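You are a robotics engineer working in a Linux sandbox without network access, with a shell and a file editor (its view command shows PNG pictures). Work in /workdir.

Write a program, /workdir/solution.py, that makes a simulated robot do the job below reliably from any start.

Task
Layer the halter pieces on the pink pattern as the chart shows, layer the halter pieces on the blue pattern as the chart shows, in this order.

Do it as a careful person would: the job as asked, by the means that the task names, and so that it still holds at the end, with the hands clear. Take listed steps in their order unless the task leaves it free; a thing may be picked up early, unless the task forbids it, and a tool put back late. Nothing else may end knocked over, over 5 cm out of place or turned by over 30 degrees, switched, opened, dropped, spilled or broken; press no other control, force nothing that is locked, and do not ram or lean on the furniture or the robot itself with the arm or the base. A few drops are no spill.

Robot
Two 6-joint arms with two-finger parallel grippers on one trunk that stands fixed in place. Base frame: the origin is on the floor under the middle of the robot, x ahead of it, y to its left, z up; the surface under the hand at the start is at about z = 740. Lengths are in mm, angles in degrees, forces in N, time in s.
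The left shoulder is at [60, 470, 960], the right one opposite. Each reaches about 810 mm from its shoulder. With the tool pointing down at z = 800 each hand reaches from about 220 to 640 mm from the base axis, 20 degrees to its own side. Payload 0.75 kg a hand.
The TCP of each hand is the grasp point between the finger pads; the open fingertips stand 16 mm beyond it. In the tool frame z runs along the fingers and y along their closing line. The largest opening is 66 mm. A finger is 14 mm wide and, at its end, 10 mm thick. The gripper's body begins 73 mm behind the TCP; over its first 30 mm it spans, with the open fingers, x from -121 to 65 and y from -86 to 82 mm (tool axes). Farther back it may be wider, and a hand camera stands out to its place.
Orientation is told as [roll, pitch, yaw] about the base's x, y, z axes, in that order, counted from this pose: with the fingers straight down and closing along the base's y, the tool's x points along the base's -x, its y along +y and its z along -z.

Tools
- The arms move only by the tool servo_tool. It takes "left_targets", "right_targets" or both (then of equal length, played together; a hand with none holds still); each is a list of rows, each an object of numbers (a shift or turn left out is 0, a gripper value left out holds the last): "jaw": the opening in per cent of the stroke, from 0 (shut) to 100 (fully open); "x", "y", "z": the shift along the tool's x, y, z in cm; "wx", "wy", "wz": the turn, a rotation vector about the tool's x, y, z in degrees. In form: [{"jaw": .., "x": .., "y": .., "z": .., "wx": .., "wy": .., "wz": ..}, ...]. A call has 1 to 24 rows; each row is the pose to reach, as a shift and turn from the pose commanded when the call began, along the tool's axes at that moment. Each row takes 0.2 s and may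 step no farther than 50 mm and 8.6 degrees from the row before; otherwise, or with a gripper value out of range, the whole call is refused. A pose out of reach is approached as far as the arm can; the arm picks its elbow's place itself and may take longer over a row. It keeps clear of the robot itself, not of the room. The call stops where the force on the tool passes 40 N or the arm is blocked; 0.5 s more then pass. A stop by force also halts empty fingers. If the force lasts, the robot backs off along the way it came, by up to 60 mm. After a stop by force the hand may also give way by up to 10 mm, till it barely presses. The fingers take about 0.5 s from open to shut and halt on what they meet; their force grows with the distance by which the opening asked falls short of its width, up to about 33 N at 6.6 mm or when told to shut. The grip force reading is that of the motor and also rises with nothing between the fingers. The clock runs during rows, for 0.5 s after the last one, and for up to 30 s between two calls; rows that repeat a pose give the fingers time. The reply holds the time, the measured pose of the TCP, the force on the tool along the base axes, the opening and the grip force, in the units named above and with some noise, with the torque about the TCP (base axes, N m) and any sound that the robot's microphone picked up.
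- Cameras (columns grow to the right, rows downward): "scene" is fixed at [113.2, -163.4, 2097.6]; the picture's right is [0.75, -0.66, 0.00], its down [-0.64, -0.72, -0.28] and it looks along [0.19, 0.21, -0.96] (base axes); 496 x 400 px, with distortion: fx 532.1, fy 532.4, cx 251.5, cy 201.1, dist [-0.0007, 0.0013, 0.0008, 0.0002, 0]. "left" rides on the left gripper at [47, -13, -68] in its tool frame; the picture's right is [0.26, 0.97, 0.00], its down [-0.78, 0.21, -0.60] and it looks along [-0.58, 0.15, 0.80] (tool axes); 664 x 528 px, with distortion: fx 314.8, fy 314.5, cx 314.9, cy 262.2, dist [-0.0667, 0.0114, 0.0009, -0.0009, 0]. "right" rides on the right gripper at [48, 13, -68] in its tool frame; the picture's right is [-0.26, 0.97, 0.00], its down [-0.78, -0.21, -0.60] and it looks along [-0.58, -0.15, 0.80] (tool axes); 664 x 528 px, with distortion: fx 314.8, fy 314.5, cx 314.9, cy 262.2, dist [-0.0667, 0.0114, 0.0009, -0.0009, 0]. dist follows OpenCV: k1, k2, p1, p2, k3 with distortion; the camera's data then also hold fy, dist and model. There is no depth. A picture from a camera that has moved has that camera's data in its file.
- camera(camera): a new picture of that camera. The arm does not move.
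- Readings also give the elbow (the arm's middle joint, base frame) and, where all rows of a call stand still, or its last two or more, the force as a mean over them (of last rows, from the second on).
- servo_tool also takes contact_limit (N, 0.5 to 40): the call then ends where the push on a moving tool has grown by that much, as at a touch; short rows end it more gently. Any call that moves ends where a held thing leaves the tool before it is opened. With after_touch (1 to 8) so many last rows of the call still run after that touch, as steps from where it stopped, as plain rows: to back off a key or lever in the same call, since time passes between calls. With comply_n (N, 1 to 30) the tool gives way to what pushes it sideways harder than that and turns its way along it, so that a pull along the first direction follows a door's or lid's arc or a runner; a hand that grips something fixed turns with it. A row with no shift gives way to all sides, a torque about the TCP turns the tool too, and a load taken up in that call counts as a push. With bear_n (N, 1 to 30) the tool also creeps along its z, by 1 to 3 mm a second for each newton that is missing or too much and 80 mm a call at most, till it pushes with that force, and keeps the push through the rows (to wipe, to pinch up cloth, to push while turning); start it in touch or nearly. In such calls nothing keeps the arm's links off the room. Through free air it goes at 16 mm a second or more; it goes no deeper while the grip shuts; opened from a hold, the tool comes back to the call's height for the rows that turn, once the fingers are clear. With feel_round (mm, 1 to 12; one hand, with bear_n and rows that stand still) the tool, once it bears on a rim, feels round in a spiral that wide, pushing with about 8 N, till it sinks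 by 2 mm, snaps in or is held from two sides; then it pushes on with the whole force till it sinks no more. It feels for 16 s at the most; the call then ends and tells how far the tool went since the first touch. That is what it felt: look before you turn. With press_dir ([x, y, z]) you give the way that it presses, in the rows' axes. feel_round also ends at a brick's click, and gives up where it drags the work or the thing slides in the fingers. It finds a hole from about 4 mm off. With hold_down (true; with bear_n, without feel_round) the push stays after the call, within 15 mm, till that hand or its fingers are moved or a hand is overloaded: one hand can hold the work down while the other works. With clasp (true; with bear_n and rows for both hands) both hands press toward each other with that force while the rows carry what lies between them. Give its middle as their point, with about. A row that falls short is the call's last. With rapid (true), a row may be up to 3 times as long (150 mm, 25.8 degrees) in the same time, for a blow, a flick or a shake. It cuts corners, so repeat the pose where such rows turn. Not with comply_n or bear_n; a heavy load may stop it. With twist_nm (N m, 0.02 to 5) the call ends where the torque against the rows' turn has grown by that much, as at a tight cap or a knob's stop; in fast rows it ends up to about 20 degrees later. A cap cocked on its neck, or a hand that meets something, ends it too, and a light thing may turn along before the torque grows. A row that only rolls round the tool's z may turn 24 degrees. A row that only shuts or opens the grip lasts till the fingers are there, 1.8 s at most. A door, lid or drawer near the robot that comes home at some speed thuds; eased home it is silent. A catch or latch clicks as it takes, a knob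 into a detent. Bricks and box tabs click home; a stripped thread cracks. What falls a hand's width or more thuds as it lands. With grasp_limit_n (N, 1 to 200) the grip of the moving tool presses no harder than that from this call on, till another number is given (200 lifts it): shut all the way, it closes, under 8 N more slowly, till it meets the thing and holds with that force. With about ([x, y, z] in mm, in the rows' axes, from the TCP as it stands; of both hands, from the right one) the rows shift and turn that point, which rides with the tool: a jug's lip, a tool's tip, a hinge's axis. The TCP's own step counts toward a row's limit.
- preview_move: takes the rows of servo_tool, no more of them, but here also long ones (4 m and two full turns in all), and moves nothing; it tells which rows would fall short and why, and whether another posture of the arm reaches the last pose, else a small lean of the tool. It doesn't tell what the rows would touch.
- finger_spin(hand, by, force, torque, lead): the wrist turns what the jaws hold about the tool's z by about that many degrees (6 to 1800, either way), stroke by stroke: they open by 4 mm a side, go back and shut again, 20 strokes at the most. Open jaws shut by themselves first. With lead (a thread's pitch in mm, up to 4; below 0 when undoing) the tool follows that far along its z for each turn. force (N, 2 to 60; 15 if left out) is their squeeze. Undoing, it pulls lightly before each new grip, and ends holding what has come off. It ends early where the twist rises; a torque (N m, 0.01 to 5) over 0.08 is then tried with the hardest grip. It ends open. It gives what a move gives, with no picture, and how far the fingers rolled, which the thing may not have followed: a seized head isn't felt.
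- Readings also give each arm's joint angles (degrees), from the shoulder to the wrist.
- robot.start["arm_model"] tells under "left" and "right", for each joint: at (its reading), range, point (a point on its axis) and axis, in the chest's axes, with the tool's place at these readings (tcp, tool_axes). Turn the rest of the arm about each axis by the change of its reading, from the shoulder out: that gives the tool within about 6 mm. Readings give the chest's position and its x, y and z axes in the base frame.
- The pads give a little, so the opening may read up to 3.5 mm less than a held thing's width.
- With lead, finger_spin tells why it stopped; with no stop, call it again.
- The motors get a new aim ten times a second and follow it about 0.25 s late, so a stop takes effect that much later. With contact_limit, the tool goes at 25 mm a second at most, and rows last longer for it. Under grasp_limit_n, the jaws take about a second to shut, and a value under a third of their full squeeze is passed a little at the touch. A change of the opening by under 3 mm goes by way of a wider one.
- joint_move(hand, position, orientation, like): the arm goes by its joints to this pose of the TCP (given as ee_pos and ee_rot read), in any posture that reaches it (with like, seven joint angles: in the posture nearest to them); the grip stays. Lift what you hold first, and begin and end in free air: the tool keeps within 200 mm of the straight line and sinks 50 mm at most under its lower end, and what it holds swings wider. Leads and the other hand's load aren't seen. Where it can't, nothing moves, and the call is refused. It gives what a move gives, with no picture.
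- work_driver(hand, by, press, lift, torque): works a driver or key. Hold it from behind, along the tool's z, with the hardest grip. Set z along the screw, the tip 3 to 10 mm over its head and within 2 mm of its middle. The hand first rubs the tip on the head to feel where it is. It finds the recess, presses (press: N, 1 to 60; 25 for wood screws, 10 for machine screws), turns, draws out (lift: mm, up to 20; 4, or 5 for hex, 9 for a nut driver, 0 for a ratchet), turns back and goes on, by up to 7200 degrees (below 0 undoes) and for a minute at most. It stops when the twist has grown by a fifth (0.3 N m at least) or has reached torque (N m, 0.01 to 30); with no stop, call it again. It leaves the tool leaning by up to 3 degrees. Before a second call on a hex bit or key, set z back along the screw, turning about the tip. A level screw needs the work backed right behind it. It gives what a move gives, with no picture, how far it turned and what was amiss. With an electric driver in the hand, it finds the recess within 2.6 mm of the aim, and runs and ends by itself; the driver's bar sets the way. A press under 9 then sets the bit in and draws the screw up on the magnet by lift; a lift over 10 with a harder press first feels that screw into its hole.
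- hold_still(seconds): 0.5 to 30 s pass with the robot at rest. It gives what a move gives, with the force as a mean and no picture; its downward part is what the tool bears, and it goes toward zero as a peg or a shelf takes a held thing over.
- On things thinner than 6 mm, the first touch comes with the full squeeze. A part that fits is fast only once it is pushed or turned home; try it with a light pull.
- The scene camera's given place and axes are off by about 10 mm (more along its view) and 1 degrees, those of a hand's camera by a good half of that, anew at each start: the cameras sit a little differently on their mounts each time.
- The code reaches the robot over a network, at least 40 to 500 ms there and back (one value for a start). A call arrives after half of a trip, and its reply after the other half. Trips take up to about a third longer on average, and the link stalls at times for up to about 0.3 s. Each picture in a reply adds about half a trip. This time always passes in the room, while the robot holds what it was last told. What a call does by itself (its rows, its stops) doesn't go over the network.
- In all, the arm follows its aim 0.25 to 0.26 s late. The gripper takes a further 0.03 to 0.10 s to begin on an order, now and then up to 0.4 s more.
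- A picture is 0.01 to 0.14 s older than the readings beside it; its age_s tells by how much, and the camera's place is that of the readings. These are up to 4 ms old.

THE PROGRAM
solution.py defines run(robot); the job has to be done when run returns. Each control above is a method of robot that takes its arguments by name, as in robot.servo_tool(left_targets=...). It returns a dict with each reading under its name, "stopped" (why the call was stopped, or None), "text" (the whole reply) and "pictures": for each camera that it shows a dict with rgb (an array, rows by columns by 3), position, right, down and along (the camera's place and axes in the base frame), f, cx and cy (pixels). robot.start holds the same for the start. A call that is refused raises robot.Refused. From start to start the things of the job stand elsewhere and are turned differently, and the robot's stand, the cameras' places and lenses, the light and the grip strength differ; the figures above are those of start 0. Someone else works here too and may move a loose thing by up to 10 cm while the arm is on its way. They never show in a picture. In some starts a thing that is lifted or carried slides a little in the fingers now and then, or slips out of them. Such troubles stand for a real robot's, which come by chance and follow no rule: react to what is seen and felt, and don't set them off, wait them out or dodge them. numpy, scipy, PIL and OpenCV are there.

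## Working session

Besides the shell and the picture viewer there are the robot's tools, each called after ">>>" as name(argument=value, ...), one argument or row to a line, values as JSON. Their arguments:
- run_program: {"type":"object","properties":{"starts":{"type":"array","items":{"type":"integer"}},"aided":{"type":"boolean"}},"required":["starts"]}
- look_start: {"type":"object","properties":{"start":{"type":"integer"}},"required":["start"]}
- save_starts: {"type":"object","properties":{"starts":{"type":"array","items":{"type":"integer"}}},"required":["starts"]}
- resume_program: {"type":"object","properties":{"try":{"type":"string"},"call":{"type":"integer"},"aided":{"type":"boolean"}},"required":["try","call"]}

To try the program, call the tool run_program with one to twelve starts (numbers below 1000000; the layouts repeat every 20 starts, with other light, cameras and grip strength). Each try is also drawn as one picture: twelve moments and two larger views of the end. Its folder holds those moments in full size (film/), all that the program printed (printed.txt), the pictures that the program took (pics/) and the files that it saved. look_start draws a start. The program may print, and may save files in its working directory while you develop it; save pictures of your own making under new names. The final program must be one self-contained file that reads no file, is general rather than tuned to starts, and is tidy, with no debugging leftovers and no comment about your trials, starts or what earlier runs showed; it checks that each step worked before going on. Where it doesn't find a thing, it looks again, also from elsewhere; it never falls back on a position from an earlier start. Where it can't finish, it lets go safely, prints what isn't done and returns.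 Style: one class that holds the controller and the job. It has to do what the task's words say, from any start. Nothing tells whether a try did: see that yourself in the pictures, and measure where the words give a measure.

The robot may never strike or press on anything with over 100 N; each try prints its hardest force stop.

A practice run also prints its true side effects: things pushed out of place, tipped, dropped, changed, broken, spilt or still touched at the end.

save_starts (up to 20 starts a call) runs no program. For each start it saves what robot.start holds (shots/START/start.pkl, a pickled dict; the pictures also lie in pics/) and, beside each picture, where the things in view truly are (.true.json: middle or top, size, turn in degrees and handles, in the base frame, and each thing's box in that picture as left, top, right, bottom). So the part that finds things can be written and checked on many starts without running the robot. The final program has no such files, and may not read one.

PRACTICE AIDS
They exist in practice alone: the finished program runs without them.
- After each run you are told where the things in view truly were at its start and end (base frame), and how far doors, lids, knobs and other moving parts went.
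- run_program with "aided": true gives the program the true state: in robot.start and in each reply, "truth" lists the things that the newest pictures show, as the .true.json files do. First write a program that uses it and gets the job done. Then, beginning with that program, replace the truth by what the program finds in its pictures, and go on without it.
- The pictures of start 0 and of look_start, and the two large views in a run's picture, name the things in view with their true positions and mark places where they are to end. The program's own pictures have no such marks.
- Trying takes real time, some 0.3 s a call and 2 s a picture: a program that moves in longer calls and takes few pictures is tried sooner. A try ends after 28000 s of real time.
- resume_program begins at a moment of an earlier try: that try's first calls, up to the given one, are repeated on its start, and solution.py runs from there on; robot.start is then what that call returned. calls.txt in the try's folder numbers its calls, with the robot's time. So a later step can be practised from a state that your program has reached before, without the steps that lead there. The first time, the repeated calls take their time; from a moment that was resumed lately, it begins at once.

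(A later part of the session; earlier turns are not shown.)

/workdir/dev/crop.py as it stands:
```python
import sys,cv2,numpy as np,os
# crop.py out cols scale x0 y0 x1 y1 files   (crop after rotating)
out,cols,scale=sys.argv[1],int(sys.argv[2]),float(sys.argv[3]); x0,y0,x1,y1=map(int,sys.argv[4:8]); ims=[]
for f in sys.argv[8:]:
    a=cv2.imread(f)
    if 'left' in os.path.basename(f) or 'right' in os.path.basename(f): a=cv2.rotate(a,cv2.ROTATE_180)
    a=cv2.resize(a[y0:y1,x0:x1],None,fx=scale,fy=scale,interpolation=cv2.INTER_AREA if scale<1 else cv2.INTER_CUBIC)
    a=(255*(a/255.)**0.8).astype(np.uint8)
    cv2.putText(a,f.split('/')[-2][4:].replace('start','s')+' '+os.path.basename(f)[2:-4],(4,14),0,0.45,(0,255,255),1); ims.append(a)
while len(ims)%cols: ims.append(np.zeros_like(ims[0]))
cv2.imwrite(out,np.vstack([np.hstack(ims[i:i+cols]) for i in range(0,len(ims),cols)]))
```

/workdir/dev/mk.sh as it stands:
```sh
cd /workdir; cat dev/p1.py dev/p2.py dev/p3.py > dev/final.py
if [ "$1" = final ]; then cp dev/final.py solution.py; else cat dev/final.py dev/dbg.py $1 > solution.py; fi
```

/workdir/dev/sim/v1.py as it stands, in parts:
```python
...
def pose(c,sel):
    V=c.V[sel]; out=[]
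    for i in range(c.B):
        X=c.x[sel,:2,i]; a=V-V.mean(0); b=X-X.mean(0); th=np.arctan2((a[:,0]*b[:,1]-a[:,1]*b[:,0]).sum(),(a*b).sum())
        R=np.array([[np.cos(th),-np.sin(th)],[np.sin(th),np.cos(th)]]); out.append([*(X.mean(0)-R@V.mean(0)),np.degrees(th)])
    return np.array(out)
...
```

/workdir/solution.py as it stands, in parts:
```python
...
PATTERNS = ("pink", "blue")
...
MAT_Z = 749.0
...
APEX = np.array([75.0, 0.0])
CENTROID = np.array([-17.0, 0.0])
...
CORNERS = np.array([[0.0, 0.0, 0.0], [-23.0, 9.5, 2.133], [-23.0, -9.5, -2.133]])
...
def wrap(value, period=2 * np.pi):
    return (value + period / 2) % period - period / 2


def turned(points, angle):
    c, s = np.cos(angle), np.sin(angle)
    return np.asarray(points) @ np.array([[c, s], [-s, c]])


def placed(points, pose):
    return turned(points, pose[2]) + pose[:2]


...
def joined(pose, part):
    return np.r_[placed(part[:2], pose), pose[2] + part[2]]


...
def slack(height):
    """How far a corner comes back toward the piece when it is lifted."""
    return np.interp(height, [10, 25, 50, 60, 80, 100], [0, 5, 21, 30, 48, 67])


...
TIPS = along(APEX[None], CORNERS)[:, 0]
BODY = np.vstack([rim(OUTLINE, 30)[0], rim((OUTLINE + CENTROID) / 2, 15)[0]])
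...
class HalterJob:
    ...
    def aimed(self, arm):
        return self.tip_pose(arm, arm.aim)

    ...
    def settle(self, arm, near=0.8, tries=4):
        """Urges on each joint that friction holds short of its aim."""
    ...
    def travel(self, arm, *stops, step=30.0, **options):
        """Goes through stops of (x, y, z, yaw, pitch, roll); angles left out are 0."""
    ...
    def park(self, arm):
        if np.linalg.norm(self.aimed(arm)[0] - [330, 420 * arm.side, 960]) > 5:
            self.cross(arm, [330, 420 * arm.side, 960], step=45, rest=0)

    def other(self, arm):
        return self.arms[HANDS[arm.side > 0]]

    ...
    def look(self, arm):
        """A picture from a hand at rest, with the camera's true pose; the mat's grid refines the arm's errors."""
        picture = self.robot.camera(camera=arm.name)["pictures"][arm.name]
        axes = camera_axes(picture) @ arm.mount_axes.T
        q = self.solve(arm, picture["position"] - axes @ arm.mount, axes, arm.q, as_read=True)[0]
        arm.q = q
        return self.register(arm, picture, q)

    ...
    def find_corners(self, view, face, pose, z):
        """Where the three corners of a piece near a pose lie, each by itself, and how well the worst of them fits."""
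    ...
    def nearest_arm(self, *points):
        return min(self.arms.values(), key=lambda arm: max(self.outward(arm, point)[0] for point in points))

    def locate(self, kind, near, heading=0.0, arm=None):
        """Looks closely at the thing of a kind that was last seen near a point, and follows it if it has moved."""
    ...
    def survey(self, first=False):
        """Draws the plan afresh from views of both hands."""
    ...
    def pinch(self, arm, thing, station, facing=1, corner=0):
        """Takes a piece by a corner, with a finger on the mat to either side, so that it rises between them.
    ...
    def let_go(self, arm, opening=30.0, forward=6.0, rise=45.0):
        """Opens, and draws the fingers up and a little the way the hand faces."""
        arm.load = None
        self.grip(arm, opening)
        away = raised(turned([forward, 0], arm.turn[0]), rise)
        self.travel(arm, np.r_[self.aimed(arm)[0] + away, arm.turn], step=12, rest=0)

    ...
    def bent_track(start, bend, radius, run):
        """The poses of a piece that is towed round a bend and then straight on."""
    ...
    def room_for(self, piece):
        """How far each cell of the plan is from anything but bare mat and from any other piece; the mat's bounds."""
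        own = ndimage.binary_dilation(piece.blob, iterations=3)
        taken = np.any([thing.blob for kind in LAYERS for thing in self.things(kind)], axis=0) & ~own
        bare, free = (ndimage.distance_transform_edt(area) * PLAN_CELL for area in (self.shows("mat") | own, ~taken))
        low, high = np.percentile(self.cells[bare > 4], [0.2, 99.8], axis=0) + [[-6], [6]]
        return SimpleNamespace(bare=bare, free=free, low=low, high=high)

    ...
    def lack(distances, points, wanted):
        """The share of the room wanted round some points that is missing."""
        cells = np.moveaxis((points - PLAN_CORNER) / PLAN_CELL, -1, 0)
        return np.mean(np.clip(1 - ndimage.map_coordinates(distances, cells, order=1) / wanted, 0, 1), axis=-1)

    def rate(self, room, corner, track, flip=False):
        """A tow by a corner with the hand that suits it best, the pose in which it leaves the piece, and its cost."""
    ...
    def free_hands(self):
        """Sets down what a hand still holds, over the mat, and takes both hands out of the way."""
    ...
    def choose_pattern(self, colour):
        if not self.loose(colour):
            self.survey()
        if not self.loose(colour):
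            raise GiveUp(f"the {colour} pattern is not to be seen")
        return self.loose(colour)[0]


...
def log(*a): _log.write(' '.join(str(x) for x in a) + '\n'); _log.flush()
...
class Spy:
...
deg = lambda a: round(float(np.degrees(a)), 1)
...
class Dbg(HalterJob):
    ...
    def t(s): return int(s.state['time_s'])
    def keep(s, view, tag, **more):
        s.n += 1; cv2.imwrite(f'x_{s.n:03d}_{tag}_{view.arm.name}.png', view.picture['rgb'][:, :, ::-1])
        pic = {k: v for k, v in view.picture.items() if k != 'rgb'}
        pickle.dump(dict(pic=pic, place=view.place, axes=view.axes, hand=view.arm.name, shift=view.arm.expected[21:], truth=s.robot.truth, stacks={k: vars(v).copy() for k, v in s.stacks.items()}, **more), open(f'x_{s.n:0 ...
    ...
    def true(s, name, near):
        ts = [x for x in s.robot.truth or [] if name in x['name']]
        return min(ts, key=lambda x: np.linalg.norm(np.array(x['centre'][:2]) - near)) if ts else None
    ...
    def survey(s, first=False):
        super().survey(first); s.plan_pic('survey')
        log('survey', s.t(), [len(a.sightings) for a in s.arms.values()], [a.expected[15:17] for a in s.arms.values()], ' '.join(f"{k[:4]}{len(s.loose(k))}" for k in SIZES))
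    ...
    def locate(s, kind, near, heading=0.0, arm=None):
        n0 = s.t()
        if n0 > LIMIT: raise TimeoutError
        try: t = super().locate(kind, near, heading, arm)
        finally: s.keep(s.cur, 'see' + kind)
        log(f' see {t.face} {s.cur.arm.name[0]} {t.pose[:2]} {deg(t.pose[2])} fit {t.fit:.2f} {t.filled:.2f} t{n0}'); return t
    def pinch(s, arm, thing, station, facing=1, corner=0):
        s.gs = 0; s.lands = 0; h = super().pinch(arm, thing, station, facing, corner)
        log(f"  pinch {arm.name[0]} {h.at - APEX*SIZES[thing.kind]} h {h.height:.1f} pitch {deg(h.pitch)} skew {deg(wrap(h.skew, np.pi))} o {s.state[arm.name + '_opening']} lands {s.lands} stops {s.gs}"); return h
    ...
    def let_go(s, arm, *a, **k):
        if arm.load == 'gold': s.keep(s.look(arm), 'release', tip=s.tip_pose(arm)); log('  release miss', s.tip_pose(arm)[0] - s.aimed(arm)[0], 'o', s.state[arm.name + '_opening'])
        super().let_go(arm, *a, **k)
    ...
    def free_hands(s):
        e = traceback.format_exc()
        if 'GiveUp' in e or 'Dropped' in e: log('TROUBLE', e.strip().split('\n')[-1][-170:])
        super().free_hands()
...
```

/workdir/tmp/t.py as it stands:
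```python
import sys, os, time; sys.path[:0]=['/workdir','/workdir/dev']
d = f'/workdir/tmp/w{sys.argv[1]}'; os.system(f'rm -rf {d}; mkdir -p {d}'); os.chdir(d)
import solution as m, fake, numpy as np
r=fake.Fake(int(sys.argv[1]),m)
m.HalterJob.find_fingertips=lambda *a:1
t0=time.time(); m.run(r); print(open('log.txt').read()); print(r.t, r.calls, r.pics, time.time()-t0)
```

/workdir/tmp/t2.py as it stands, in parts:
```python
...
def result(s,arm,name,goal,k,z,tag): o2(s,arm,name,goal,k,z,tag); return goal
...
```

>>> run_program(
  starts=[1,3,4,5,6,8,9,10,11,13],
  aided=true,
)

```text
start 1: the program ran to its end; ended at 606 s after 363 calls; force stops 7, the hardest at 40 N; side effects: none; picture: runs/029_start1/film.png
truly, at the start (base frame, mm): gold piece middle [330.0, 316.0, 750.0]; gold piece middle [505.0, -30.0, 750.0]; mesh piece middle [471.0, 143.0, 750.0]; mesh piece middle [294.0, -376.0, 750.0]; lining piece middle [295.0, -30.0, 750.0]; lining piece middle [470.0, -203.0, 750.0]; triangle cup middle [476.0, 316.0, 763.0]; triangle cup middle [476.0, -376.0, 763.0]; pink pattern middle [312.0, 143.0, 751.0], turned -90.0 degrees; blue pattern middle [312.0, -203.0, 751.0], turned -90.0 degrees; green work board middle [400.0, -30.0, 744.0], turned -90.0 degrees; black thumb nut middle [715.0, -230.0, 1175.0], turned -90.0 degrees; black thumb nut middle [715.0, -290.0, 1175.0], turned -90.0 degrees; chart middle [754.0, -207.0, 873.0], turned -85.0 degrees; winder bed middle [760.0, -30.0, 1200.0], turned -90.0 degrees
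truly, at the end (base frame, mm): gold piece middle [330.0, 316.0, 750.0]; gold piece middle [418.0, 29.0, 750.0]; mesh piece middle [295.0, 286.0, 755.0]; mesh piece middle [295.0, -376.0, 750.0]; lining piece middle [278.0, -336.0, 762.0]; lining piece middle [274.0, -355.0, 775.0]; triangle cup middle [476.0, 316.0, 763.0]; triangle cup middle [476.0, -376.0, 763.0]; pink pattern middle [312.0, 143.0, 751.0], turned -90.0 degrees; blue pattern middle [312.0, -203.0, 751.0], turned -90.0 degrees; green work board middle [400.0, -30.0, 744.0], turned -90.0 degrees; chart middle [754.0, -207.0, 873.0], turned -85.0 degrees; empty bobbin middle [715.0, 150.0, 1175.0], turned -90.0 degrees; skirt on a hanger middle [548.0, -775.0, 1092.0], turned -178.0 degrees; brass thumb nut middle [715.0, 205.0, 1175.0], turned -90.0 degrees

start 3: the program ran to its end; ended at 627 s after 386 calls; force stops 6, the hardest at 40 N; side effects: none; picture: runs/029_start3/film.png
truly, at the start (base frame, mm): gold piece middle [330.0, 316.0, 750.0]; gold piece middle [505.0, -30.0, 750.0]; mesh piece middle [471.0, 143.0, 750.0]; mesh piece middle [294.0, -376.0, 750.0]; lining piece middle [295.0, -30.0, 750.0]; lining piece middle [470.0, -203.0, 750.0]; triangle cup middle [476.0, 316.0, 763.0]; triangle cup middle [476.0, -376.0, 763.0]; pink pattern middle [312.0, 143.0, 751.0], turned -90.0 degrees; blue pattern middle [312.0, -203.0, 751.0], turned -90.0 degrees; green work board middle [400.0, -30.0, 744.0], turned -90.0 degrees; black thumb nut middle [715.0, -230.0, 1175.0], turned -90.0 degrees; black thumb nut middle [715.0, -290.0, 1175.0], turned -90.0 degrees
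truly, at the end (base frame, mm): gold piece middle [330.0, 316.0, 750.0]; gold piece middle [443.0, -27.0, 750.0]; mesh piece middle [292.0, 295.0, 755.0]; mesh piece middle [295.0, -376.0, 750.0]; lining piece middle [264.0, -350.0, 756.0]; lining piece middle [293.0, -331.0, 758.0]; triangle cup middle [476.0, 316.0, 763.0]; triangle cup middle [476.0, -376.0, 763.0]; pink pattern middle [312.0, 143.0, 751.0], turned -90.0 degrees; blue pattern middle [312.0, -203.0, 751.0], turned -90.0 degrees; green work board middle [400.0, -30.0, 744.0], turned -90.0 degrees; chart middle [716.0, -222.0, 873.0], turned -88.0 degrees; winder bed middle [760.0, -30.0, 1200.0], turned -90.0 degrees; long green board middle [780.0, -30.0, 1174.0], turned -90.0 degrees

start 4: the program ran to its end; ended at 632 s after 366 calls; force stops 7, the hardest at 40 N; side effects: none; picture: runs/029_start4/film.png
truly, at the start (base frame, mm): gold piece middle [330.0, 316.0, 750.0]; gold piece middle [505.0, -30.0, 750.0]; mesh piece middle [471.0, 143.0, 750.0]; mesh piece middle [294.0, -376.0, 750.0]; lining piece middle [295.0, -30.0, 750.0]; lining piece middle [470.0, -203.0, 750.0]; triangle cup middle [476.0, 316.0, 763.0]; triangle cup middle [476.0, -376.0, 763.0]; pink pattern middle [312.0, 143.0, 751.0], turned -90.0 degrees; blue pattern middle [312.0, -203.0, 751.0], turned -90.0 degrees; green work board middle [400.0, -30.0, 744.0], turned -90.0 degrees; black thumb nut middle [715.0, -230.0, 1175.0], turned -90.0 degrees
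truly, at the end (base frame, mm): gold piece middle [330.0, 316.0, 750.0]; gold piece middle [369.0, -39.0, 750.0]; mesh piece middle [289.0, 297.0, 755.0]; mesh piece middle [295.0, -376.0, 750.0]; lining piece middle [290.0, -373.0, 756.0]; lining piece middle [266.0, -341.0, 765.0]; triangle cup middle [476.0, 316.0, 763.0]; triangle cup middle [476.0, -376.0, 763.0]; pink pattern middle [312.0, 143.0, 751.0], turned -90.0 degrees; blue pattern middle [312.0, -203.0, 751.0], turned -90.0 degrees; green work board middle [400.0, -30.0, 744.0], turned -90.0 degrees

start 5: the program ran to its end; ended at 267 s after 176 calls; force stops 3, the hardest at 40 N; side effects: none; picture: runs/029_start5/film.png
truly, at the start (base frame, mm): gold piece middle [329.0, 316.0, 750.0]; gold piece middle [505.0, -30.0, 750.0]; mesh piece middle [471.0, 143.0, 750.0]; mesh piece middle [295.0, -376.0, 750.0]; lining piece middle [295.0, -30.0, 750.0]; lining piece middle [471.0, -203.0, 750.0]; triangle cup middle [476.0, 316.0, 763.0]; triangle cup middle [476.0, -376.0, 763.0]; pink pattern middle [312.0, 143.0, 751.0], turned -90.0 degrees; blue pattern middle [312.0, -203.0, 751.0], turned -90.0 degrees; green work board middle [400.0, -30.0, 744.0], turned -90.0 degrees; black thumb nut middle [715.0, -230.0, 1175.0], turned -90.0 degrees
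truly, at the end (base frame, mm): gold piece middle [330.0, 316.0, 750.0]; gold piece middle [394.0, -49.0, 752.0]; mesh piece middle [298.0, 292.0, 756.0]; mesh piece middle [295.0, -376.0, 750.0]; lining piece middle [273.0, -355.0, 761.0]; lining piece middle [267.0, -361.0, 767.0]; triangle cup middle [476.0, 316.0, 763.0]; triangle cup middle [476.0, -376.0, 763.0]; pink pattern middle [312.0, 143.0, 751.0], turned -90.0 degrees; blue pattern middle [312.0, -203.0, 751.0], turned -90.0 degrees; green work board middle [400.0, -30.0, 744.0], turned -90.0 degrees; chart middle [747.0, -241.0, 873.0], turned -96.0 degrees

start 6: the program ran to its end; ended at 631 s after 381 calls; force stops 4, the hardest at 40 N; side effects: none; picture: runs/029_start6/film.png
truly, at the start (base frame, mm): gold piece middle [330.0, 316.0, 750.0]; gold piece middle [505.0, -30.0, 750.0]; mesh piece middle [471.0, 143.0, 750.0]; mesh piece middle [294.0, -376.0, 750.0]; lining piece middle [295.0, -30.0, 750.0]; lining piece middle [470.0, -203.0, 750.0]; triangle cup middle [476.0, 316.0, 763.0]; triangle cup middle [476.0, -376.0, 763.0]; pink pattern middle [312.0, 143.0, 751.0], turned -90.0 degrees; blue pattern middle [312.0, -203.0, 751.0], turned -90.0 degrees; green work board middle [400.0, -30.0, 744.0], turned -90.0 degrees
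truly, at the end (base frame, mm): gold piece middle [330.0, 316.0, 750.0]; gold piece middle [429.0, 7.0, 752.0]; mesh piece middle [270.0, 286.0, 758.0]; mesh piece middle [295.0, -376.0, 750.0]; lining piece middle [302.0, -379.0, 756.0]; lining piece middle [269.0, -366.0, 768.0]; triangle cup middle [476.0, 316.0, 763.0]; triangle cup middle [476.0, -376.0, 763.0]; pink pattern middle [312.0, 143.0, 751.0], turned -90.0 degrees; blue pattern middle [312.0, -203.0, 751.0], turned -90.0 degrees; green work board middle [400.0, -30.0, 744.0], turned -90.0 degrees; skirt on a hanger middle [548.0, -775.0, 1092.0], turned -178.0 degrees; black thumb nut middle [715.0, -290.0, 1175.0], turned -90.0 degrees

start 8: the program ran to its end; ended at 616 s after 401 calls; force stops 10, the hardest at 40 N; side effects: none; picture: runs/029_start8/film.png
truly, at the start (base frame, mm): gold piece middle [329.0, 316.0, 750.0]; gold piece middle [505.0, -30.0, 750.0]; mesh piece middle [471.0, 143.0, 750.0]; mesh piece middle [295.0, -376.0, 750.0]; lining piece middle [295.0, -30.0, 750.0]; lining piece middle [471.0, -203.0, 750.0]; triangle cup middle [476.0, 316.0, 763.0]; triangle cup middle [476.0, -376.0, 763.0]; pink pattern middle [312.0, 143.0, 751.0], turned -90.0 degrees; blue pattern middle [312.0, -203.0, 751.0], turned -90.0 degrees; green work board middle [400.0, -30.0, 744.0], turned -90.0 degrees; empty bobbin middle [715.0, 150.0, 1175.0], turned -90.0 degrees; brass thumb nut middle [715.0, 205.0, 1175.0], turned -90.0 degrees; black thumb nut middle [715.0, -230.0, 1175.0], turned -90.0 degrees; tension spring middle [715.0, 260.0, 1177.0], turned -90.0 degrees; black thumb nut middle [715.0, -290.0, 1175.0], turned -90.0 degrees
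truly, at the end (base frame, mm): gold piece middle [330.0, 316.0, 750.0]; gold piece middle [436.0, -18.0, 750.0]; mesh piece middle [289.0, 290.0, 755.0]; mesh piece middle [295.0, -376.0, 750.0]; lining piece middle [278.0, -351.0, 760.0]; lining piece middle [282.0, -372.0, 762.0]; triangle cup middle [476.0, 316.0, 763.0]; triangle cup middle [476.0, -376.0, 763.0]; pink pattern middle [312.0, 143.0, 751.0], turned -90.0 degrees; blue pattern middle [312.0, -203.0, 751.0], turned -90.0 degrees; green work board middle [400.0, -30.0, 744.0], turned -90.0 degrees; chart middle [729.0, -130.0, 873.0], turned -99.0 degrees; winder bed middle [760.0, -30.0, 1200.0], turned -90.0 degrees

start 9: the program ran to its end; ended at 632 s after 377 calls; force stops 8, the hardest at 40 N; side effects: none; picture: runs/029_start9/film.png
truly, at the start (base frame, mm): gold piece middle [330.0, 316.0, 750.0]; gold piece middle [505.0, -30.0, 750.0]; mesh piece middle [471.0, 143.0, 750.0]; mesh piece middle [294.0, -376.0, 750.0]; lining piece middle [295.0, -30.0, 750.0]; lining piece middle [470.0, -203.0, 750.0]; triangle cup middle [476.0, 316.0, 763.0]; triangle cup middle [476.0, -376.0, 763.0]; pink pattern middle [312.0, 143.0, 751.0], turned -90.0 degrees; blue pattern middle [312.0, -203.0, 751.0], turned -90.0 degrees; green work board middle [400.0, -30.0, 744.0], turned -90.0 degrees; empty bobbin middle [715.0, 150.0, 1175.0], turned -90.0 degrees
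truly, at the end (base frame, mm): gold piece middle [330.0, 316.0, 750.0]; gold piece middle [388.0, -39.0, 750.0]; mesh piece middle [271.0, 290.0, 758.0]; mesh piece middle [295.0, -376.0, 750.0]; lining piece middle [282.0, -377.0, 755.0]; lining piece middle [258.0, -373.0, 762.0]; triangle cup middle [476.0, 316.0, 763.0]; triangle cup middle [476.0, -376.0, 763.0]; pink pattern middle [312.0, 143.0, 751.0], turned -90.0 degrees; blue pattern middle [312.0, -203.0, 751.0], turned -90.0 degrees; green work board middle [400.0, -30.0, 744.0], turned -90.0 degrees

start 10: the program ran to its end; ended at 465 s after 296 calls; force stops 7, the hardest at 40 N; side effects: none; picture: runs/029_start10/film.png
truly, at the start (base frame, mm): gold piece middle [330.0, 316.0, 750.0]; gold piece middle [505.0, -30.0, 750.0]; mesh piece middle [471.0, 143.0, 750.0]; mesh piece middle [294.0, -376.0, 750.0]; lining piece middle [295.0, -30.0, 750.0]; lining piece middle [470.0, -203.0, 750.0]; triangle cup middle [476.0, 316.0, 763.0]; triangle cup middle [476.0, -376.0, 763.0]; pink pattern middle [312.0, 143.0, 751.0], turned -90.0 degrees; blue pattern middle [312.0, -203.0, 751.0], turned -90.0 degrees; green work board middle [400.0, -30.0, 744.0], turned -90.0 degrees; empty bobbin middle [715.0, 150.0, 1175.0], turned -90.0 degrees; brass thumb nut middle [715.0, 205.0, 1175.0], turned -90.0 degrees; chart middle [723.0, -211.0, 873.0], turned -88.0 degrees
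truly, at the end (base frame, mm): gold piece middle [330.0, 316.0, 750.0]; gold piece middle [398.0, 7.0, 761.0]; mesh piece middle [276.0, 277.0, 754.0]; mesh piece middle [295.0, -376.0, 750.0]; lining piece middle [275.0, -345.0, 761.0]; lining piece middle [247.0, -362.0, 765.0]; triangle cup middle [476.0, 316.0, 763.0]; triangle cup middle [476.0, -376.0, 763.0]; pink pattern middle [312.0, 143.0, 751.0], turned -90.0 degrees; blue pattern middle [312.0, -203.0, 751.0], turned -90.0 degrees; green work board middle [400.0, -30.0, 744.0], turned -90.0 degrees; chart middle [723.0, -211.0, 873.0], turned -88.0 degrees; skirt on a hanger middle [548.0, -775.0, 1092.0], turned -178.0 degrees; empty bobbin middle [715.0, 150.0, 1175.0], turned -90.0 degrees

start 11: the program ran to its end; ended at 618 s after 383 calls; force stops 7, the hardest at 40 N; side effects: none; picture: runs/029_start11/film.png
truly, at the start (base frame, mm): gold piece middle [330.0, 316.0, 750.0]; gold piece middle [505.0, -30.0, 750.0]; mesh piece middle [471.0, 143.0, 750.0]; mesh piece middle [294.0, -376.0, 750.0]; lining piece middle [295.0, -30.0, 750.0]; lining piece middle [470.0, -203.0, 750.0]; triangle cup middle [476.0, 316.0, 763.0]; triangle cup middle [476.0, -376.0, 763.0]; pink pattern middle [312.0, 143.0, 751.0], turned -90.0 degrees; blue pattern middle [312.0, -203.0, 751.0], turned -90.0 degrees; green work board middle [400.0, -30.0, 744.0], turned -90.0 degrees; black thumb nut middle [715.0, -230.0, 1175.0], turned -90.0 degrees
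truly, at the end (base frame, mm): gold piece middle [330.0, 316.0, 750.0]; gold piece middle [399.0, -37.0, 750.0]; mesh piece middle [304.0, 325.0, 753.0]; mesh piece middle [295.0, -376.0, 750.0]; lining piece middle [297.0, -361.0, 760.0]; lining piece middle [271.0, -369.0, 767.0]; triangle cup middle [476.0, 316.0, 763.0]; triangle cup middle [476.0, -376.0, 763.0]; pink pattern middle [312.0, 143.0, 751.0], turned -90.0 degrees; blue pattern middle [312.0, -203.0, 751.0], turned -90.0 degrees; green work board middle [400.0, -30.0, 744.0], turned -90.0 degrees; chart middle [746.0, -231.0, 873.0], turned -88.0 degrees; skirt on a hanger middle [548.0, -775.0, 1092.0], turned -178.0 degrees

start 13: the program ran to its end; ended at 630 s after 404 calls; force stops 10, the hardest at 40 N; side effects: none; picture: runs/029_start13/film.png
truly, at the start (base frame, mm): gold piece middle [330.0, 316.0, 750.0]; gold piece middle [505.0, -30.0, 750.0]; mesh piece middle [471.0, 143.0, 750.0]; mesh piece middle [294.0, -376.0, 750.0]; lining piece middle [295.0, -30.0, 750.0]; lining piece middle [470.0, -203.0, 750.0]; triangle cup middle [476.0, 316.0, 763.0]; triangle cup middle [476.0, -376.0, 763.0]; pink pattern middle [312.0, 143.0, 751.0], turned -90.0 degrees; blue pattern middle [312.0, -203.0, 751.0], turned -90.0 degrees; green work board middle [400.0, -30.0, 744.0], turned -90.0 degrees
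truly, at the end (base frame, mm): gold piece middle [330.0, 316.0, 750.0]; gold piece middle [354.0, -53.0, 755.0]; mesh piece middle [298.0, 288.0, 755.0]; mesh piece middle [295.0, -376.0, 750.0]; lining piece middle [278.0, -361.0, 762.0]; triangle cup middle [476.0, 316.0, 763.0]; triangle cup middle [476.0, -376.0, 763.0]; pink pattern middle [312.0, 143.0, 751.0], turned -90.0 degrees; blue pattern middle [312.0, -203.0, 751.0], turned -90.0 degrees; green work board middle [400.0, -30.0, 744.0], turned -90.0 degrees; chart middle [734.0, -148.0, 873.0], turned -99.0 degrees
```

```bash
cd /workdir; grep -H "TRIAL" runs/029*/log.txt | sed 's/runs.029_start/s/; s/.log.txt:TRIAL//' | sort -k2,2 -k3,3 | cut -c1-100; grep -H -E "LOST|TROUBLE|Error" runs/029*/log.txt | cut -c1-160
```

```text
s3 A c-1 f1 top 762 fit 0.70 gli [[0, 2], [5, -2], [5, -2]] pic 23
s4 A c-1 f1 top 754 fit 0.90 pla [[3, 1], [0, -8], [10, -5]] pic 24
s10 A c0 f1 top 754 fit 0.87 pla [[2, -2], [8, 7], [-1, 9]] pic 22
s11 A c0 f1 top 753 fit 0.97 gli [[5, -5], [5, -5], [6, -6]] pic 12
s13 A c0 f1 top 754 fit 0.97 gli [[5, -4], [6, -4], [5, -4]] pic 12
s3 A c0 f1 top 754 fit 0.90 gli [[5, 0], [6, 1], [6, -1]] pic 7
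s4 A c0 f1 top 753 fit 0.89 gli [[7, 4], [5, 3], [8, 1]] pic 7
s8 A c0 f-1 top 754 fit 0.96 gli [[10, 7], [6, -3], [16, -2]] pic 27
s8 A c0 f1 top 753 fit 0.97 gli [[5, -2], [5, -4], [7, -4]] pic 12
s9 A c0 f1 top 753 fit 0.98 gli [[2, 0], [10, 13], [-4, 14]] pic 20
s1 A c1 f1 top 762 fit 0.73 gli [[2, 3], [5, -3], [6, -3]] pic 17
s11 A c1 f1 top 754 fit 0.96 gli [[0, -4], [3, -1], [-2, 0]] pic 27
s5 A c1 f1 top 771 fit 0.53 gli [[7, 9], [5, -3], [7, 0]] pic 10
s6 A c1 f1 top 757 fit 0.92 gli [[2, 0], [2, -1], [5, -1]] pic 17
s1 B c-1 f1 top 756 fit 0.83 pla [[-4, 5], [-5, 0], [2, 1]] pic 22
s11 B c-1 f1 top 755 fit 0.93 gli [[10, 0], [12, 1], [10, 1]] pic 30
s8 B c-1 f1 top 754 fit 0.95 gli [[2, 9], [-1, 1], [8, 2]] pic 30
s10 B c0 f1 top 754 fit 0.95 gli [[7, 1], [9, 4], [6, 2]] pic 8
s4 B c0 f-1 top 754 fit 0.87 pla [[12, -5], [18, 2], [10, 3]] pic 27
s6 B c0 f1 top 754 fit 0.98 gli [[3, 2], [3, -1], [4, -1]] pic 20
s9 B c0 f1 top 754 fit 0.94 gli [[6, 5], [4, 2], [9, 0]] pic 8
s10 B c1 f-1 top 786 fit 0.06 pla [[-31, -5], [40, -24], [3, 21]] pic 25
s11 B c1 f1 top 754 fit 0.97 gli [[2, 2], [8, -1], [7, -1]] pic 15
s13 B c1 f1 top 768 fit 0.58 gli [[2, 18], [10, -1], [10, 2]] pic 15
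s3 B c1 f1 top 754 fit 0.92 pla [[-2, -6], [7, 5], [-6, 6]] pic 28
s3 B c1 f1 top 754 fit 0.94 gli [[7, -7], [10, -1], [4, -1]] pic 10
s4 B c1 f1 top 767 fit 0.56 gli [[-5, 6], [5, -1], [6, 0]] pic 10
s8 B c1 f1 top 755 fit 0.97 gli [[-9, 7], [5, -2], [1, -2]] pic 15
s9 B c1 f1 top 755 fit 0.93 gli [[1, -2], [6, 3], [0, 3]] pic 23
s11 C c-1 f1 top 755 fit 0.92 gli [[1, 0], [4, 1], [2, 1]] pic 20
s13 C c-1 f1 top 755 fit 0.85 gli [[7, -4], [9, -4], [7, -3]] pic 24
s3 C c-1 f1 top 767 fit 0.48 gli [[-4, 14], [6, -2], [7, 1]] pic 15
s6 C c-1 f1 top 758 fit 0.90 gli [[-1, 5], [-1, -1], [5, -1]] pic 25
s10 C c0 f1 top 754 fit 0.96 gli [[2, -2], [3, -1], [2, -2]] pic 13
s4 C c0 f1 top 755 fit 0.90 pla [[3, 3], [7, 7], [3, 7]] pic 17
s8 C c0 f1 top 753 fit 0.96 gli [[6, -3], [13, 7], [2, 8]] pic 20
s9 C c0 f1 top 754 fit 0.95 gli [[2, -1], [4, -1], [3, 0]] pic 27
s9 C c0 f1 top 754 fit 0.96 gli [[7, 1], [6, -3], [9, -3]] pic 13
s1 C c1 f1 top 755 fit 0.88 pla [[7, -2], [10, 0], [8, 2]] pic 27
s1 C c1 f1 top 755 fit 0.95 gli [[1, -4], [3, -1], [0, -1]] pic 10
s6 C c1 f1 top 756 fit 0.93 gli [[2, 3], [0, 1], [5, 0]] pic 10
s11 D c-1 f1 top 754 fit 0.94 gli [[11, 4], [8, -3], [17, -2]] pic 17
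s13 D c-1 f1 top 766 fit 0.55 pla [[1, 10], [5, -3], [13, -1]] pic 19
s4 D c-1 f1 top 755 fit 0.94 pla [[8, 3], [4, -7], [14, -5]] pic 14
s8 D c-1 f1 top 755 fit 0.92 gli [[5, -4], [5, -6], [7, -5]] pic 17
s1 D c0 f-1 top 755 fit 0.89 pla [[9, 4], [8, -1], [14, 0]] pic 24
s1 D c0 f1 top 753 fit 0.94 gli [[9, -1], [11, 2], [9, 1]] pic 7
s3 D c0 f1 top 754 fit 0.89 pla [[4, -4], [6, -4], [4, -3]] pic 30
s3 D c0 f1 top 754 fit 0.94 gli [[6, 1], [4, -3], [8, -4]] pic 12
s4 D c0 f1 top 754 fit 0.87 pla [[2, -4], [10, 4], [-1, 6]] pic 29
s6 D c0 f1 top 754 fit 0.92 gli [[8, 2], [7, 1], [9, 0]] pic 7
s10 D c1 f1 top 755 fit 0.96 gli [[9, -6], [11, -1], [9, -1]] pic 10
s6 D c1 f-1 top 756 fit 0.89 gli [[12, 3], [12, -1], [16, -1]] pic 22
s8 D c1 f1 top 770 fit 0.72 gli [[17, -12], [30, 5], [22, 6]] pic 32
s9 D c1 f1 top 756 fit 0.93 gli [[9, -4], [13, 1], [8, 1]] pic 10
s1 E c-1 f1 top 756 fit 0.86 pla [[2, 2], [4, 0], [4, 1]] pic 29
s10 E c-1 f1 top 760 fit 0.81 gli [[-1, 0], [-3, -4], [18, 3]] pic 15
s4 E c-1 f1 top 754 fit 0.85 pla [[0, 0], [1, -4], [3, -2]] pic 19
s9 E c-1 f1 top 754 fit 0.95 gli [[0, 2], [-4, -7], [6, -5]] pic 29
s1 E c0 f1 top 754 fit 0.96 gli [[0, 1], [-2, -4], [2, -4]] pic 12
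s11 E c0 f1 top 753 fit 0.93 gli [[1, -5], [3, 1], [-2, -1]] pic 7
s11 E c0 f1 top 754 fit 0.96 gli [[0, 1], [-2, -1], [2, -1]] pic 22
s13 E c0 f1 top 753 fit 0.94 gli [[-4, -2], [-1, 2], [-6, 1]] pic 7
s6 E c0 f1 top 754 fit 0.95 gli [[-1, -1], [-2, -2], [-1, -3]] pic 12
s6 E c0 f1 top 754 fit 0.96 gli [[-3, 2], [-2, 3], [-3, 3]] pic 27
s8 E c0 f1 top 755 fit 0.93 gli [[-3, -3], [-2, -7], [-6, 4]] pic 7
s13 E c1 f-1 top 766 fit 0.49 gli [[-11, 6], [-2, -4], [-3, 0]] pic 26
s3 E c1 f1 top 756 fit 0.92 gli [[-1, -2], [4, 2], [-2, 2]] pic 18
s8 E c1 f1 top 756 fit 0.92 gli [[0, -1], [2, -1], [2, 0]] pic 22
s9 E c1 f-1 top 754 fit 0.96 gli [[-4, -5], [-1, -1], [-6, 0]] pic 15
s1 F c-1 f1 top 754 fit 0.96 gli [[4, -2], [4, -2], [5, -2]] pic 15
s10 F c-1 f1 top 753 fit 0.87 pla [[6, 9], [1, -7], [18, -4]] pic 20
s11 F c-1 f1 top 755 fit 0.94 gli [[11, -2], [12, -2], [12, -2]] pic 25
s6 F c-1 f1 top 755 fit 0.95 gli [[4, 2], [2, -2], [7, -2]] pic 15
s8 F c-1 f1 top 755 fit 0.94 gli [[12, -4], [16, 0], [11, 0]] pic 25
s9 F c-1 f1 top 754 fit 0.97 gli [[4, 2], [0, -6], [9, -4]] pic 18
s13 F c0 f1 top 754 fit 0.90 gli [[4, -2], [9, 3], [3, 4]] pic 30
s3 F c0 f1 top 754 fit 0.97 gli [[5, 0], [4, -1], [5, -1]] pic 21
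s5 F c0 f1 top 752 fit 0.88 gli [[2, 3], [1, 3], [2, 1]] pic 8
s11 F c1 f1 top 754 fit 0.96 gli [[2, 3], [11, 2], [5, 2]] pic 10
s13 F c1 f1 top 756 fit 0.94 gli [[7, -7], [12, 0], [5, 0]] pic 10
s4 F c1 f1 top 754 fit 0.87 pla [[4, -3], [9, 1], [3, 3]] pic 22
s6 F c1 f1 top 758 fit 0.92 gli [[0, -4], [5, 2], [-1, 2]] pic 30
s8 F c1 f1 top 753 fit 0.96 gli [[-4, 8], [13, 8], [0, 9]] pic 10
s9 F c1 f1 top 756 fit 0.90 gli [[7, -1], [10, 1], [8, 1]] pic 32
s10 flip c0 f1 top 753 fit 0.94 pla [[-12, 7], [-14, 0], [-9, 2]] pic 17
s13 flip c0 f-1 top 755 fit 0.74 gli [[-9, -8], [2, 2], [-10, 3]] pic 21
s1 flip c1 f-1 top 753 fit 0.96 pla [[-16, -9], [-16, -9], [-17, -8]] pic 19
s13 flip c1 f-1 top 755 fit 0.92 pla [[1, 7], [-5, -8], [11, -5]] pic 17
s3 flip c1 f-1 top 758 fit 0.93 pla [[-6, 5], [-10, 0], [-3, 1]] pic 25
s4 flip c1 f-1 top 756 fit 0.94 pla [[-18, 0], [-17, -1], [-17, 0]] pic 12
s5 flip c1 f-1 top 763 fit 0.19 gli [[6, 18], [0, -30], [-6, 59]] pic 12
runs/029_start10/log.txt:LOST
runs/029_start13/log.txt:TROUBLE <run_path>.GiveUp: the fingers got no firm hold of the gold piece
runs/029_start3/log.txt:TROUBLE <run_path>.GiveUp: the fingers got no firm hold of the gold piece
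runs/029_start5/log.txt:LOST
runs/029_start9/log.txt:TROUBLE <run_path>.GiveUp: the fingers got no firm hold of the gold piece
```

```bash
cd /workdir; f() { for a in "$@"; do s=${a%:*}; n=${a#*:}; ls runs/029_start$s/x_$(printf %03d $((n-1)))_*.png runs/029_start$s/x_$(printf %03d $n)_*.png; done; }; python dev/crop.py tmp/a.png 6 0.5 60 60 640 528 $(f 10:25 13:15 4:10 3:15 13:19 8:32 10:15 13:26 5:10 6:30 9:32 11:25 8:25 1:15 6:15)
```

```text
(no output)
```

View /workdir/tmp/a.png

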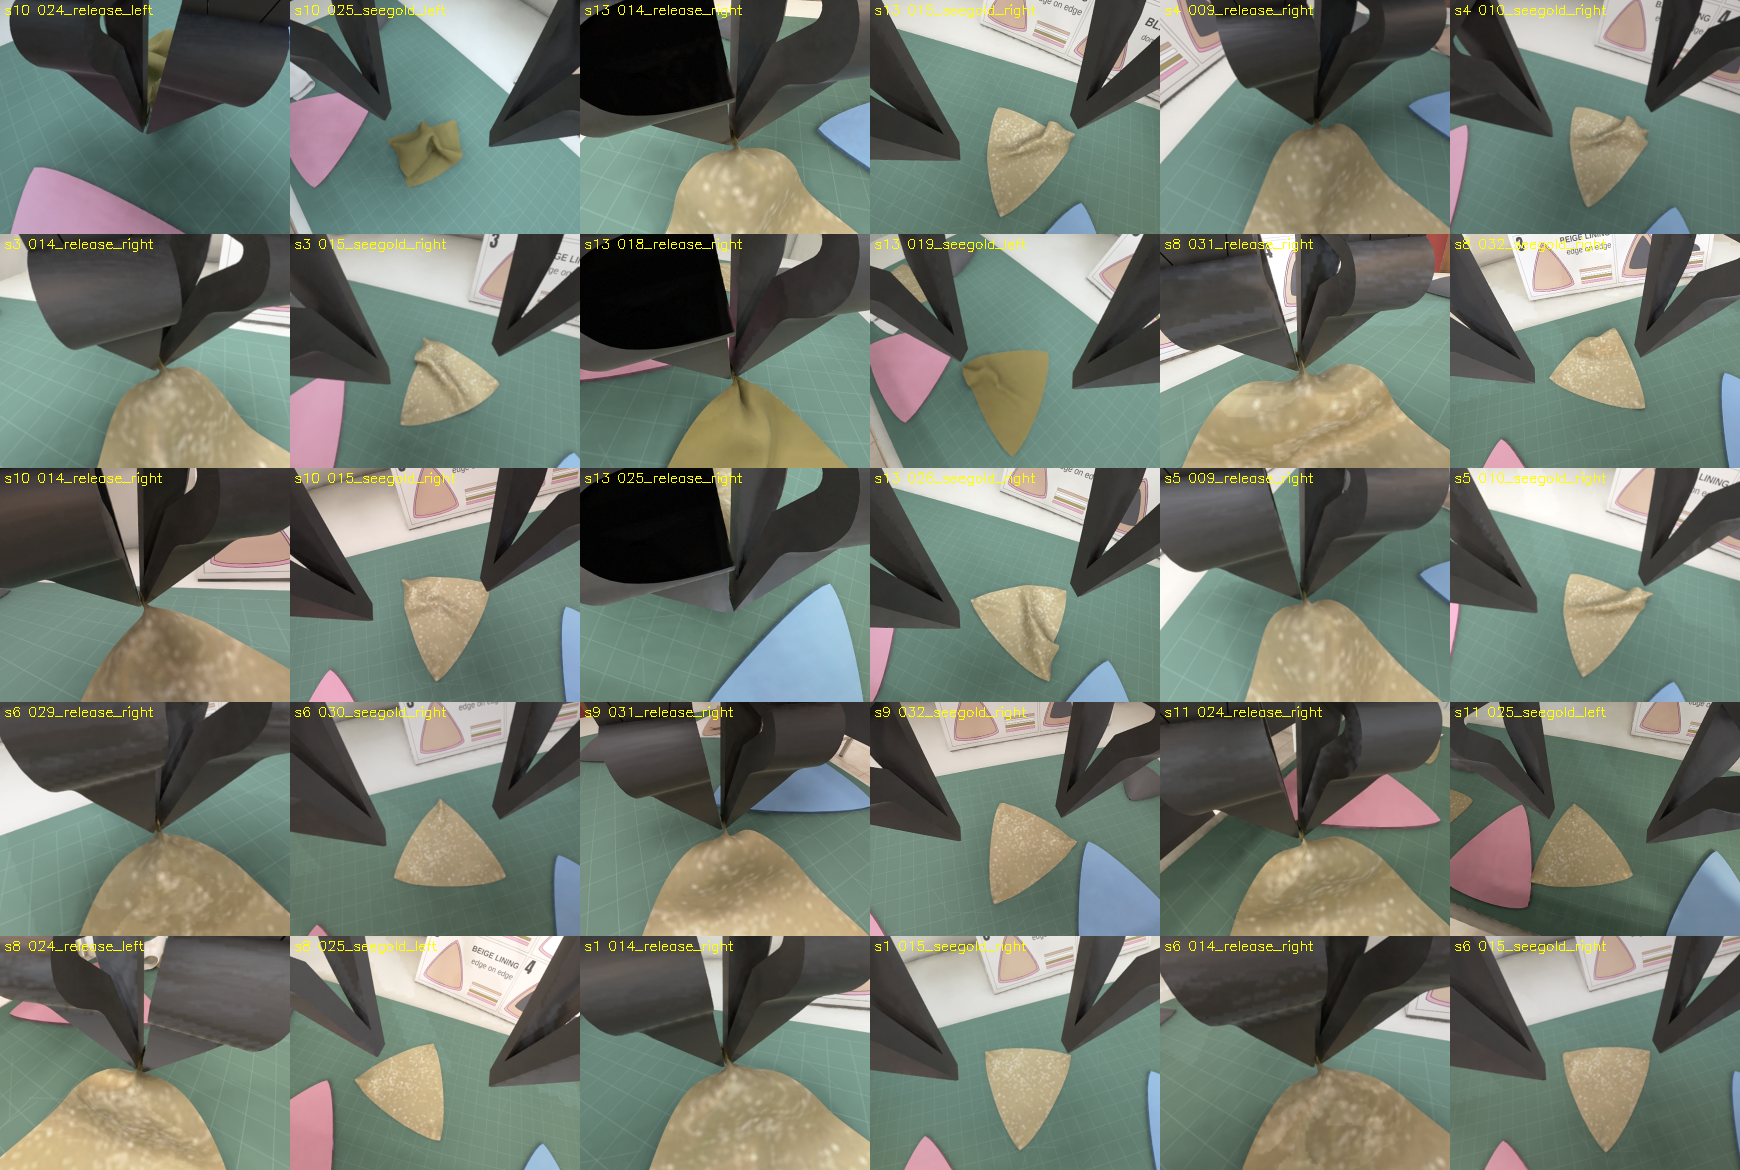

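```bash
cd /workdir; cat > dev/e25.py <<'E'


class Ex(Dbg):
    def discard(s, kind, near, to):
        piece = s.locate(kind, near); arm = s.nearest_arm(placed(APEX, piece.pose), to); s.park(s.other(arm))
        s.pinch(arm, piece, 8.0); p = s.aimed(arm)[0]
        s.travel(arm, np.r_[p[0] - 60, p[1], 920], np.r_[to[0] - 60, to[1], 920], np.r_[to[0] + 40, to[1], 790], step=35, rest=0); s.let_go(arm)
    def pick_tow(s, piece, corners, bends, radius, runs, least=0):
        room, tows = s.room_for(piece), []
        for corner in corners:
            for bend, run in itertools.product(np.radians(bends), runs):
                if radius * abs(bend) + run < least: continue
                tow = s.rate(room, corner, s.bent_track(joined(piece.pose, CORNERS[corner]), bend, radius, run))
                tow.cost += 500 * s.lack(room.bare, placed(BODY, tow.result), 5) + 0.8 * np.linalg.norm(placed(CENTROID, tow.result) - s.centre) + 200 * (tow.facing < 0 and corner != 0)
                tows.append(tow)
        return min(tows, key=lambda t: t.cost)
    def trial(s, piece, tow, v):
        arm, track, f = tow.arm, tow.track, tow.facing
        s.park(s.other(arm)); hold = s.pinch(arm, piece, station=7.0, facing=f, corner=tow.corner)
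        yaw, pitch, _ = arm.turn; yaw -= wrap(yaw - track[0, 2] - (f < 0) * np.pi) + track[0, 2]; g = hold.at[0]
        def at(pose, back, z, lean=0): return np.r_[placed([g - back, hold.at[1]], pose), MAT_Z + z, yaw + pose[2], pitch * (lean < 5) - f * np.radians(lean)]
        first, h, lean, last = dict(A=(0, 36, 0, 0), F=(90, 36, 0, 85), G=(90, 42, 30, 85), H=(135, 42, 30, 0), P=(70, 42, 30, 0), I=(130, 42, 30, 0), J=(170, 42, 30, 0))[v]
        if first: s.travel(arm, *[at(track[0], *p) for p in ((25, 25), (60, 45, 10), (first, 50, 20), (50, 50, (20 + lean) / 2))], step=11, rest=0)
        s.travel(arm, *[at(pose, slack(h), h, lean) for pose in track[::2]], step=11, rest=2)
        end = track[-1]
        if last:
            s.keep(s.look(arm), 'pre' + v)
            s.travel(arm, *[at(end, *p) for p in ((45, 60, max(lean, 10)), (last, 58, max(lean, 20)), (45, 55, max(lean, 15)), (slack(h) + 3, h, max(lean, 5)))], step=10, rest=2)
        s.settle(arm); s.let_go(arm, opening=16, forward=0)
    def run(s):
        s.rng = np.random.default_rng(int(s.robot.start['pictures']['left']['rgb'].sum()))
        s.survey(first=True); pink, blue = (s.choose_pattern(c).middle for c in PATTERNS); mid = (pink + blue) / 2; s.centre = mid + [120, 0]
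        s.discard('lining', mid, blue - [0, 150]); s.discard('lining', blue + [176, 0], blue - [0, 150]); s.discard('mesh', pink + [176, 0], pink + [0, 150])
        near, heading, last, order = mid + [210, 0], np.pi, None, list('GHFGHA'); k = s.rng.integers(6)
        while True:
            piece = s.locate('gold', near, heading); t = s.true('gold', piece.middle); flat = t['top_z'] < 759 and piece.fit > 0.6
            if last:
                tow, v = last; want = joined(tow.result, CORNERS[tow.corner])
                corners, _ = s.find_corners(s.cur, piece.face, piece.pose, 750.4)
                e = turned(corners - placed(TIPS, tow.result), -want[2]).round().astype(int)[[(tow.corner + i) % 3 for i in range(3)]].tolist() if corners is not None else None
                log(f"TRIAL {v} c{tow.corner} f{tow.facing} b{deg(tow.track[-1, 2] - tow.track[0, 2]):.0f} top {t['top_z']:.0f} fit {piece.fit:.2f} {e} pic {s.n}")
            if t['top_z'] > 800 or piece.share < 0.7: log('LOST'); return
            if not flat:
                tow, v = s.pick_tow(piece, (0,), (0,), 90, (25,)), 'IJ'[s.rng.integers(2)]
            else:
                tow = s.pick_tow(piece, (1, -1), (-40, -20, 0, 20, 40), 90, (30, 60, 90), 60); other = s.pick_tow(piece, (0,), (-90, -70, 70, 90), 15, (0, 20, 50, 80))
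                if other.cost + 70 < tow.cost: tow, v = other, 'P'
                else: k += 1; v = order[k % 6]
            try:
                s.trial(piece, tow, v); last = tow, v
                near, heading = placed(CENTROID, tow.result), tow.result[2]
            except GiveUp as e:
                s.free_hands(); last = None; near, heading = piece.middle, piece.pose[2]
LIMIT = 680
def run(robot):
    try: Ex(Spy(robot)).run()
    except TimeoutError: pass
    except Exception: log(traceback.format_exc()[-700:])
E
sh dev/mk.sh dev/e25.py; sed -i 's/^LIMIT = 680/LIMIT = 240/' solution.py; OMP_NUM_THREADS=1 timeout 500 python tmp/t.py 1 | tail -12; sh dev/mk.sh dev/e25.py
```

```text
 see glitter r [487.5 -30. ] 180.0 fit 0.99 1.00 t207
TROUBLE solution.GiveUp: the gold piece is out of reach
 see glitter r [487.5 -30. ] 180.0 fit 0.99 1.00 t214
TROUBLE solution.GiveUp: the gold piece is out of reach
 see glitter r [487.5 -30. ] 180.0 fit 0.99 1.00 t221
TROUBLE solution.GiveUp: the gold piece is out of reach
 see glitter r [487.5 -30. ] 180.0 fit 0.99 1.00 t228
TROUBLE solution.GiveUp: the gold piece is out of reach
 see glitter r [487.5 -30. ] 180.0 fit 0.99 1.00 t235
TROUBLE solution.GiveUp: the gold piece is out of reach

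243.1999999999958 100 35 52.446152210235596
```

```bash
cd /workdir; head -14 tmp/w1/log.txt; python - <<'E'
import re
s=open('/workdir/dev/e25.py').read()
s=s.replace("            try:\n                s.trial(","            log('  plan', v, tow.arm.name[0], tow.corner, tow.facing, round(min(tow.cost, 9999)), deg(tow.track[-1, 2] - tow.track[0, 2]))\n            try:\n                s.trial(")
open('/workdir/dev/e25.py','w').write(s)
E
sh dev/mk.sh dev/e25.py; sed -i 's/^LIMIT = 680/LIMIT = 135/' solution.py; OMP_NUM_THREADS=1 timeout 500 python tmp/t.py 1 | tail -8
```

```text
survey 48 [8, 8] [array([0., 0.]), array([0., 0.])] gold2 mesh2 lini2 cup2 pink1 blue1
 see lining r [311.8 -29.8] -0.0 fit 0.99 1.00 t48
  pinch r [-9.1 -1.5] h -0.0 pitch 0.0 skew 0.0 o 1.5 lands 1 stops 0
 see lining r [ 487.7 -202.8] 0.0 fit 0.99 1.00 t73
  pinch r [-10.   -1.1] h -0.0 pitch 0.0 skew 0.0 o 1.5 lands 1 stops 0
 see mesh l [487.7 142.8] -0.0 fit 0.98 1.00 t99
  pinch l [-10.    1.9] h -0.4 pitch -6.0 skew 0.0 o 1.5 lands 1 stops 0
 see glitter r [487.5 -30.1] 180.0 fit 0.99 1.00 t126
TROUBLE solution.GiveUp: the gold piece is out of reach
 see glitter r [487.5 -30.1] 180.0 fit 0.99 1.00 t135
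TROUBLE solution.GiveUp: the gold piece is out of reach
 see glitter r [487.5 -30. ] 180.0 fit 0.99 1.00 t142
TROUBLE solution.GiveUp: the gold piece is out of reach
 see glitter r [487.5 -30. ] 180.0 fit 0.99 1.00 t149
 see glitter r [487.5 -30.1] 180.0 fit 0.99 1.00 t126
  plan A r 1 1 164 -40.0
TROUBLE solution.GiveUp: the gold piece is out of reach
 see glitter r [487.5 -30.1] 180.0 fit 0.99 1.00 t135
  plan G r 1 1 160 -20.0
TROUBLE solution.GiveUp: the gold piece is out of reach

142.39999999999995 72 21 22.776732683181763
```

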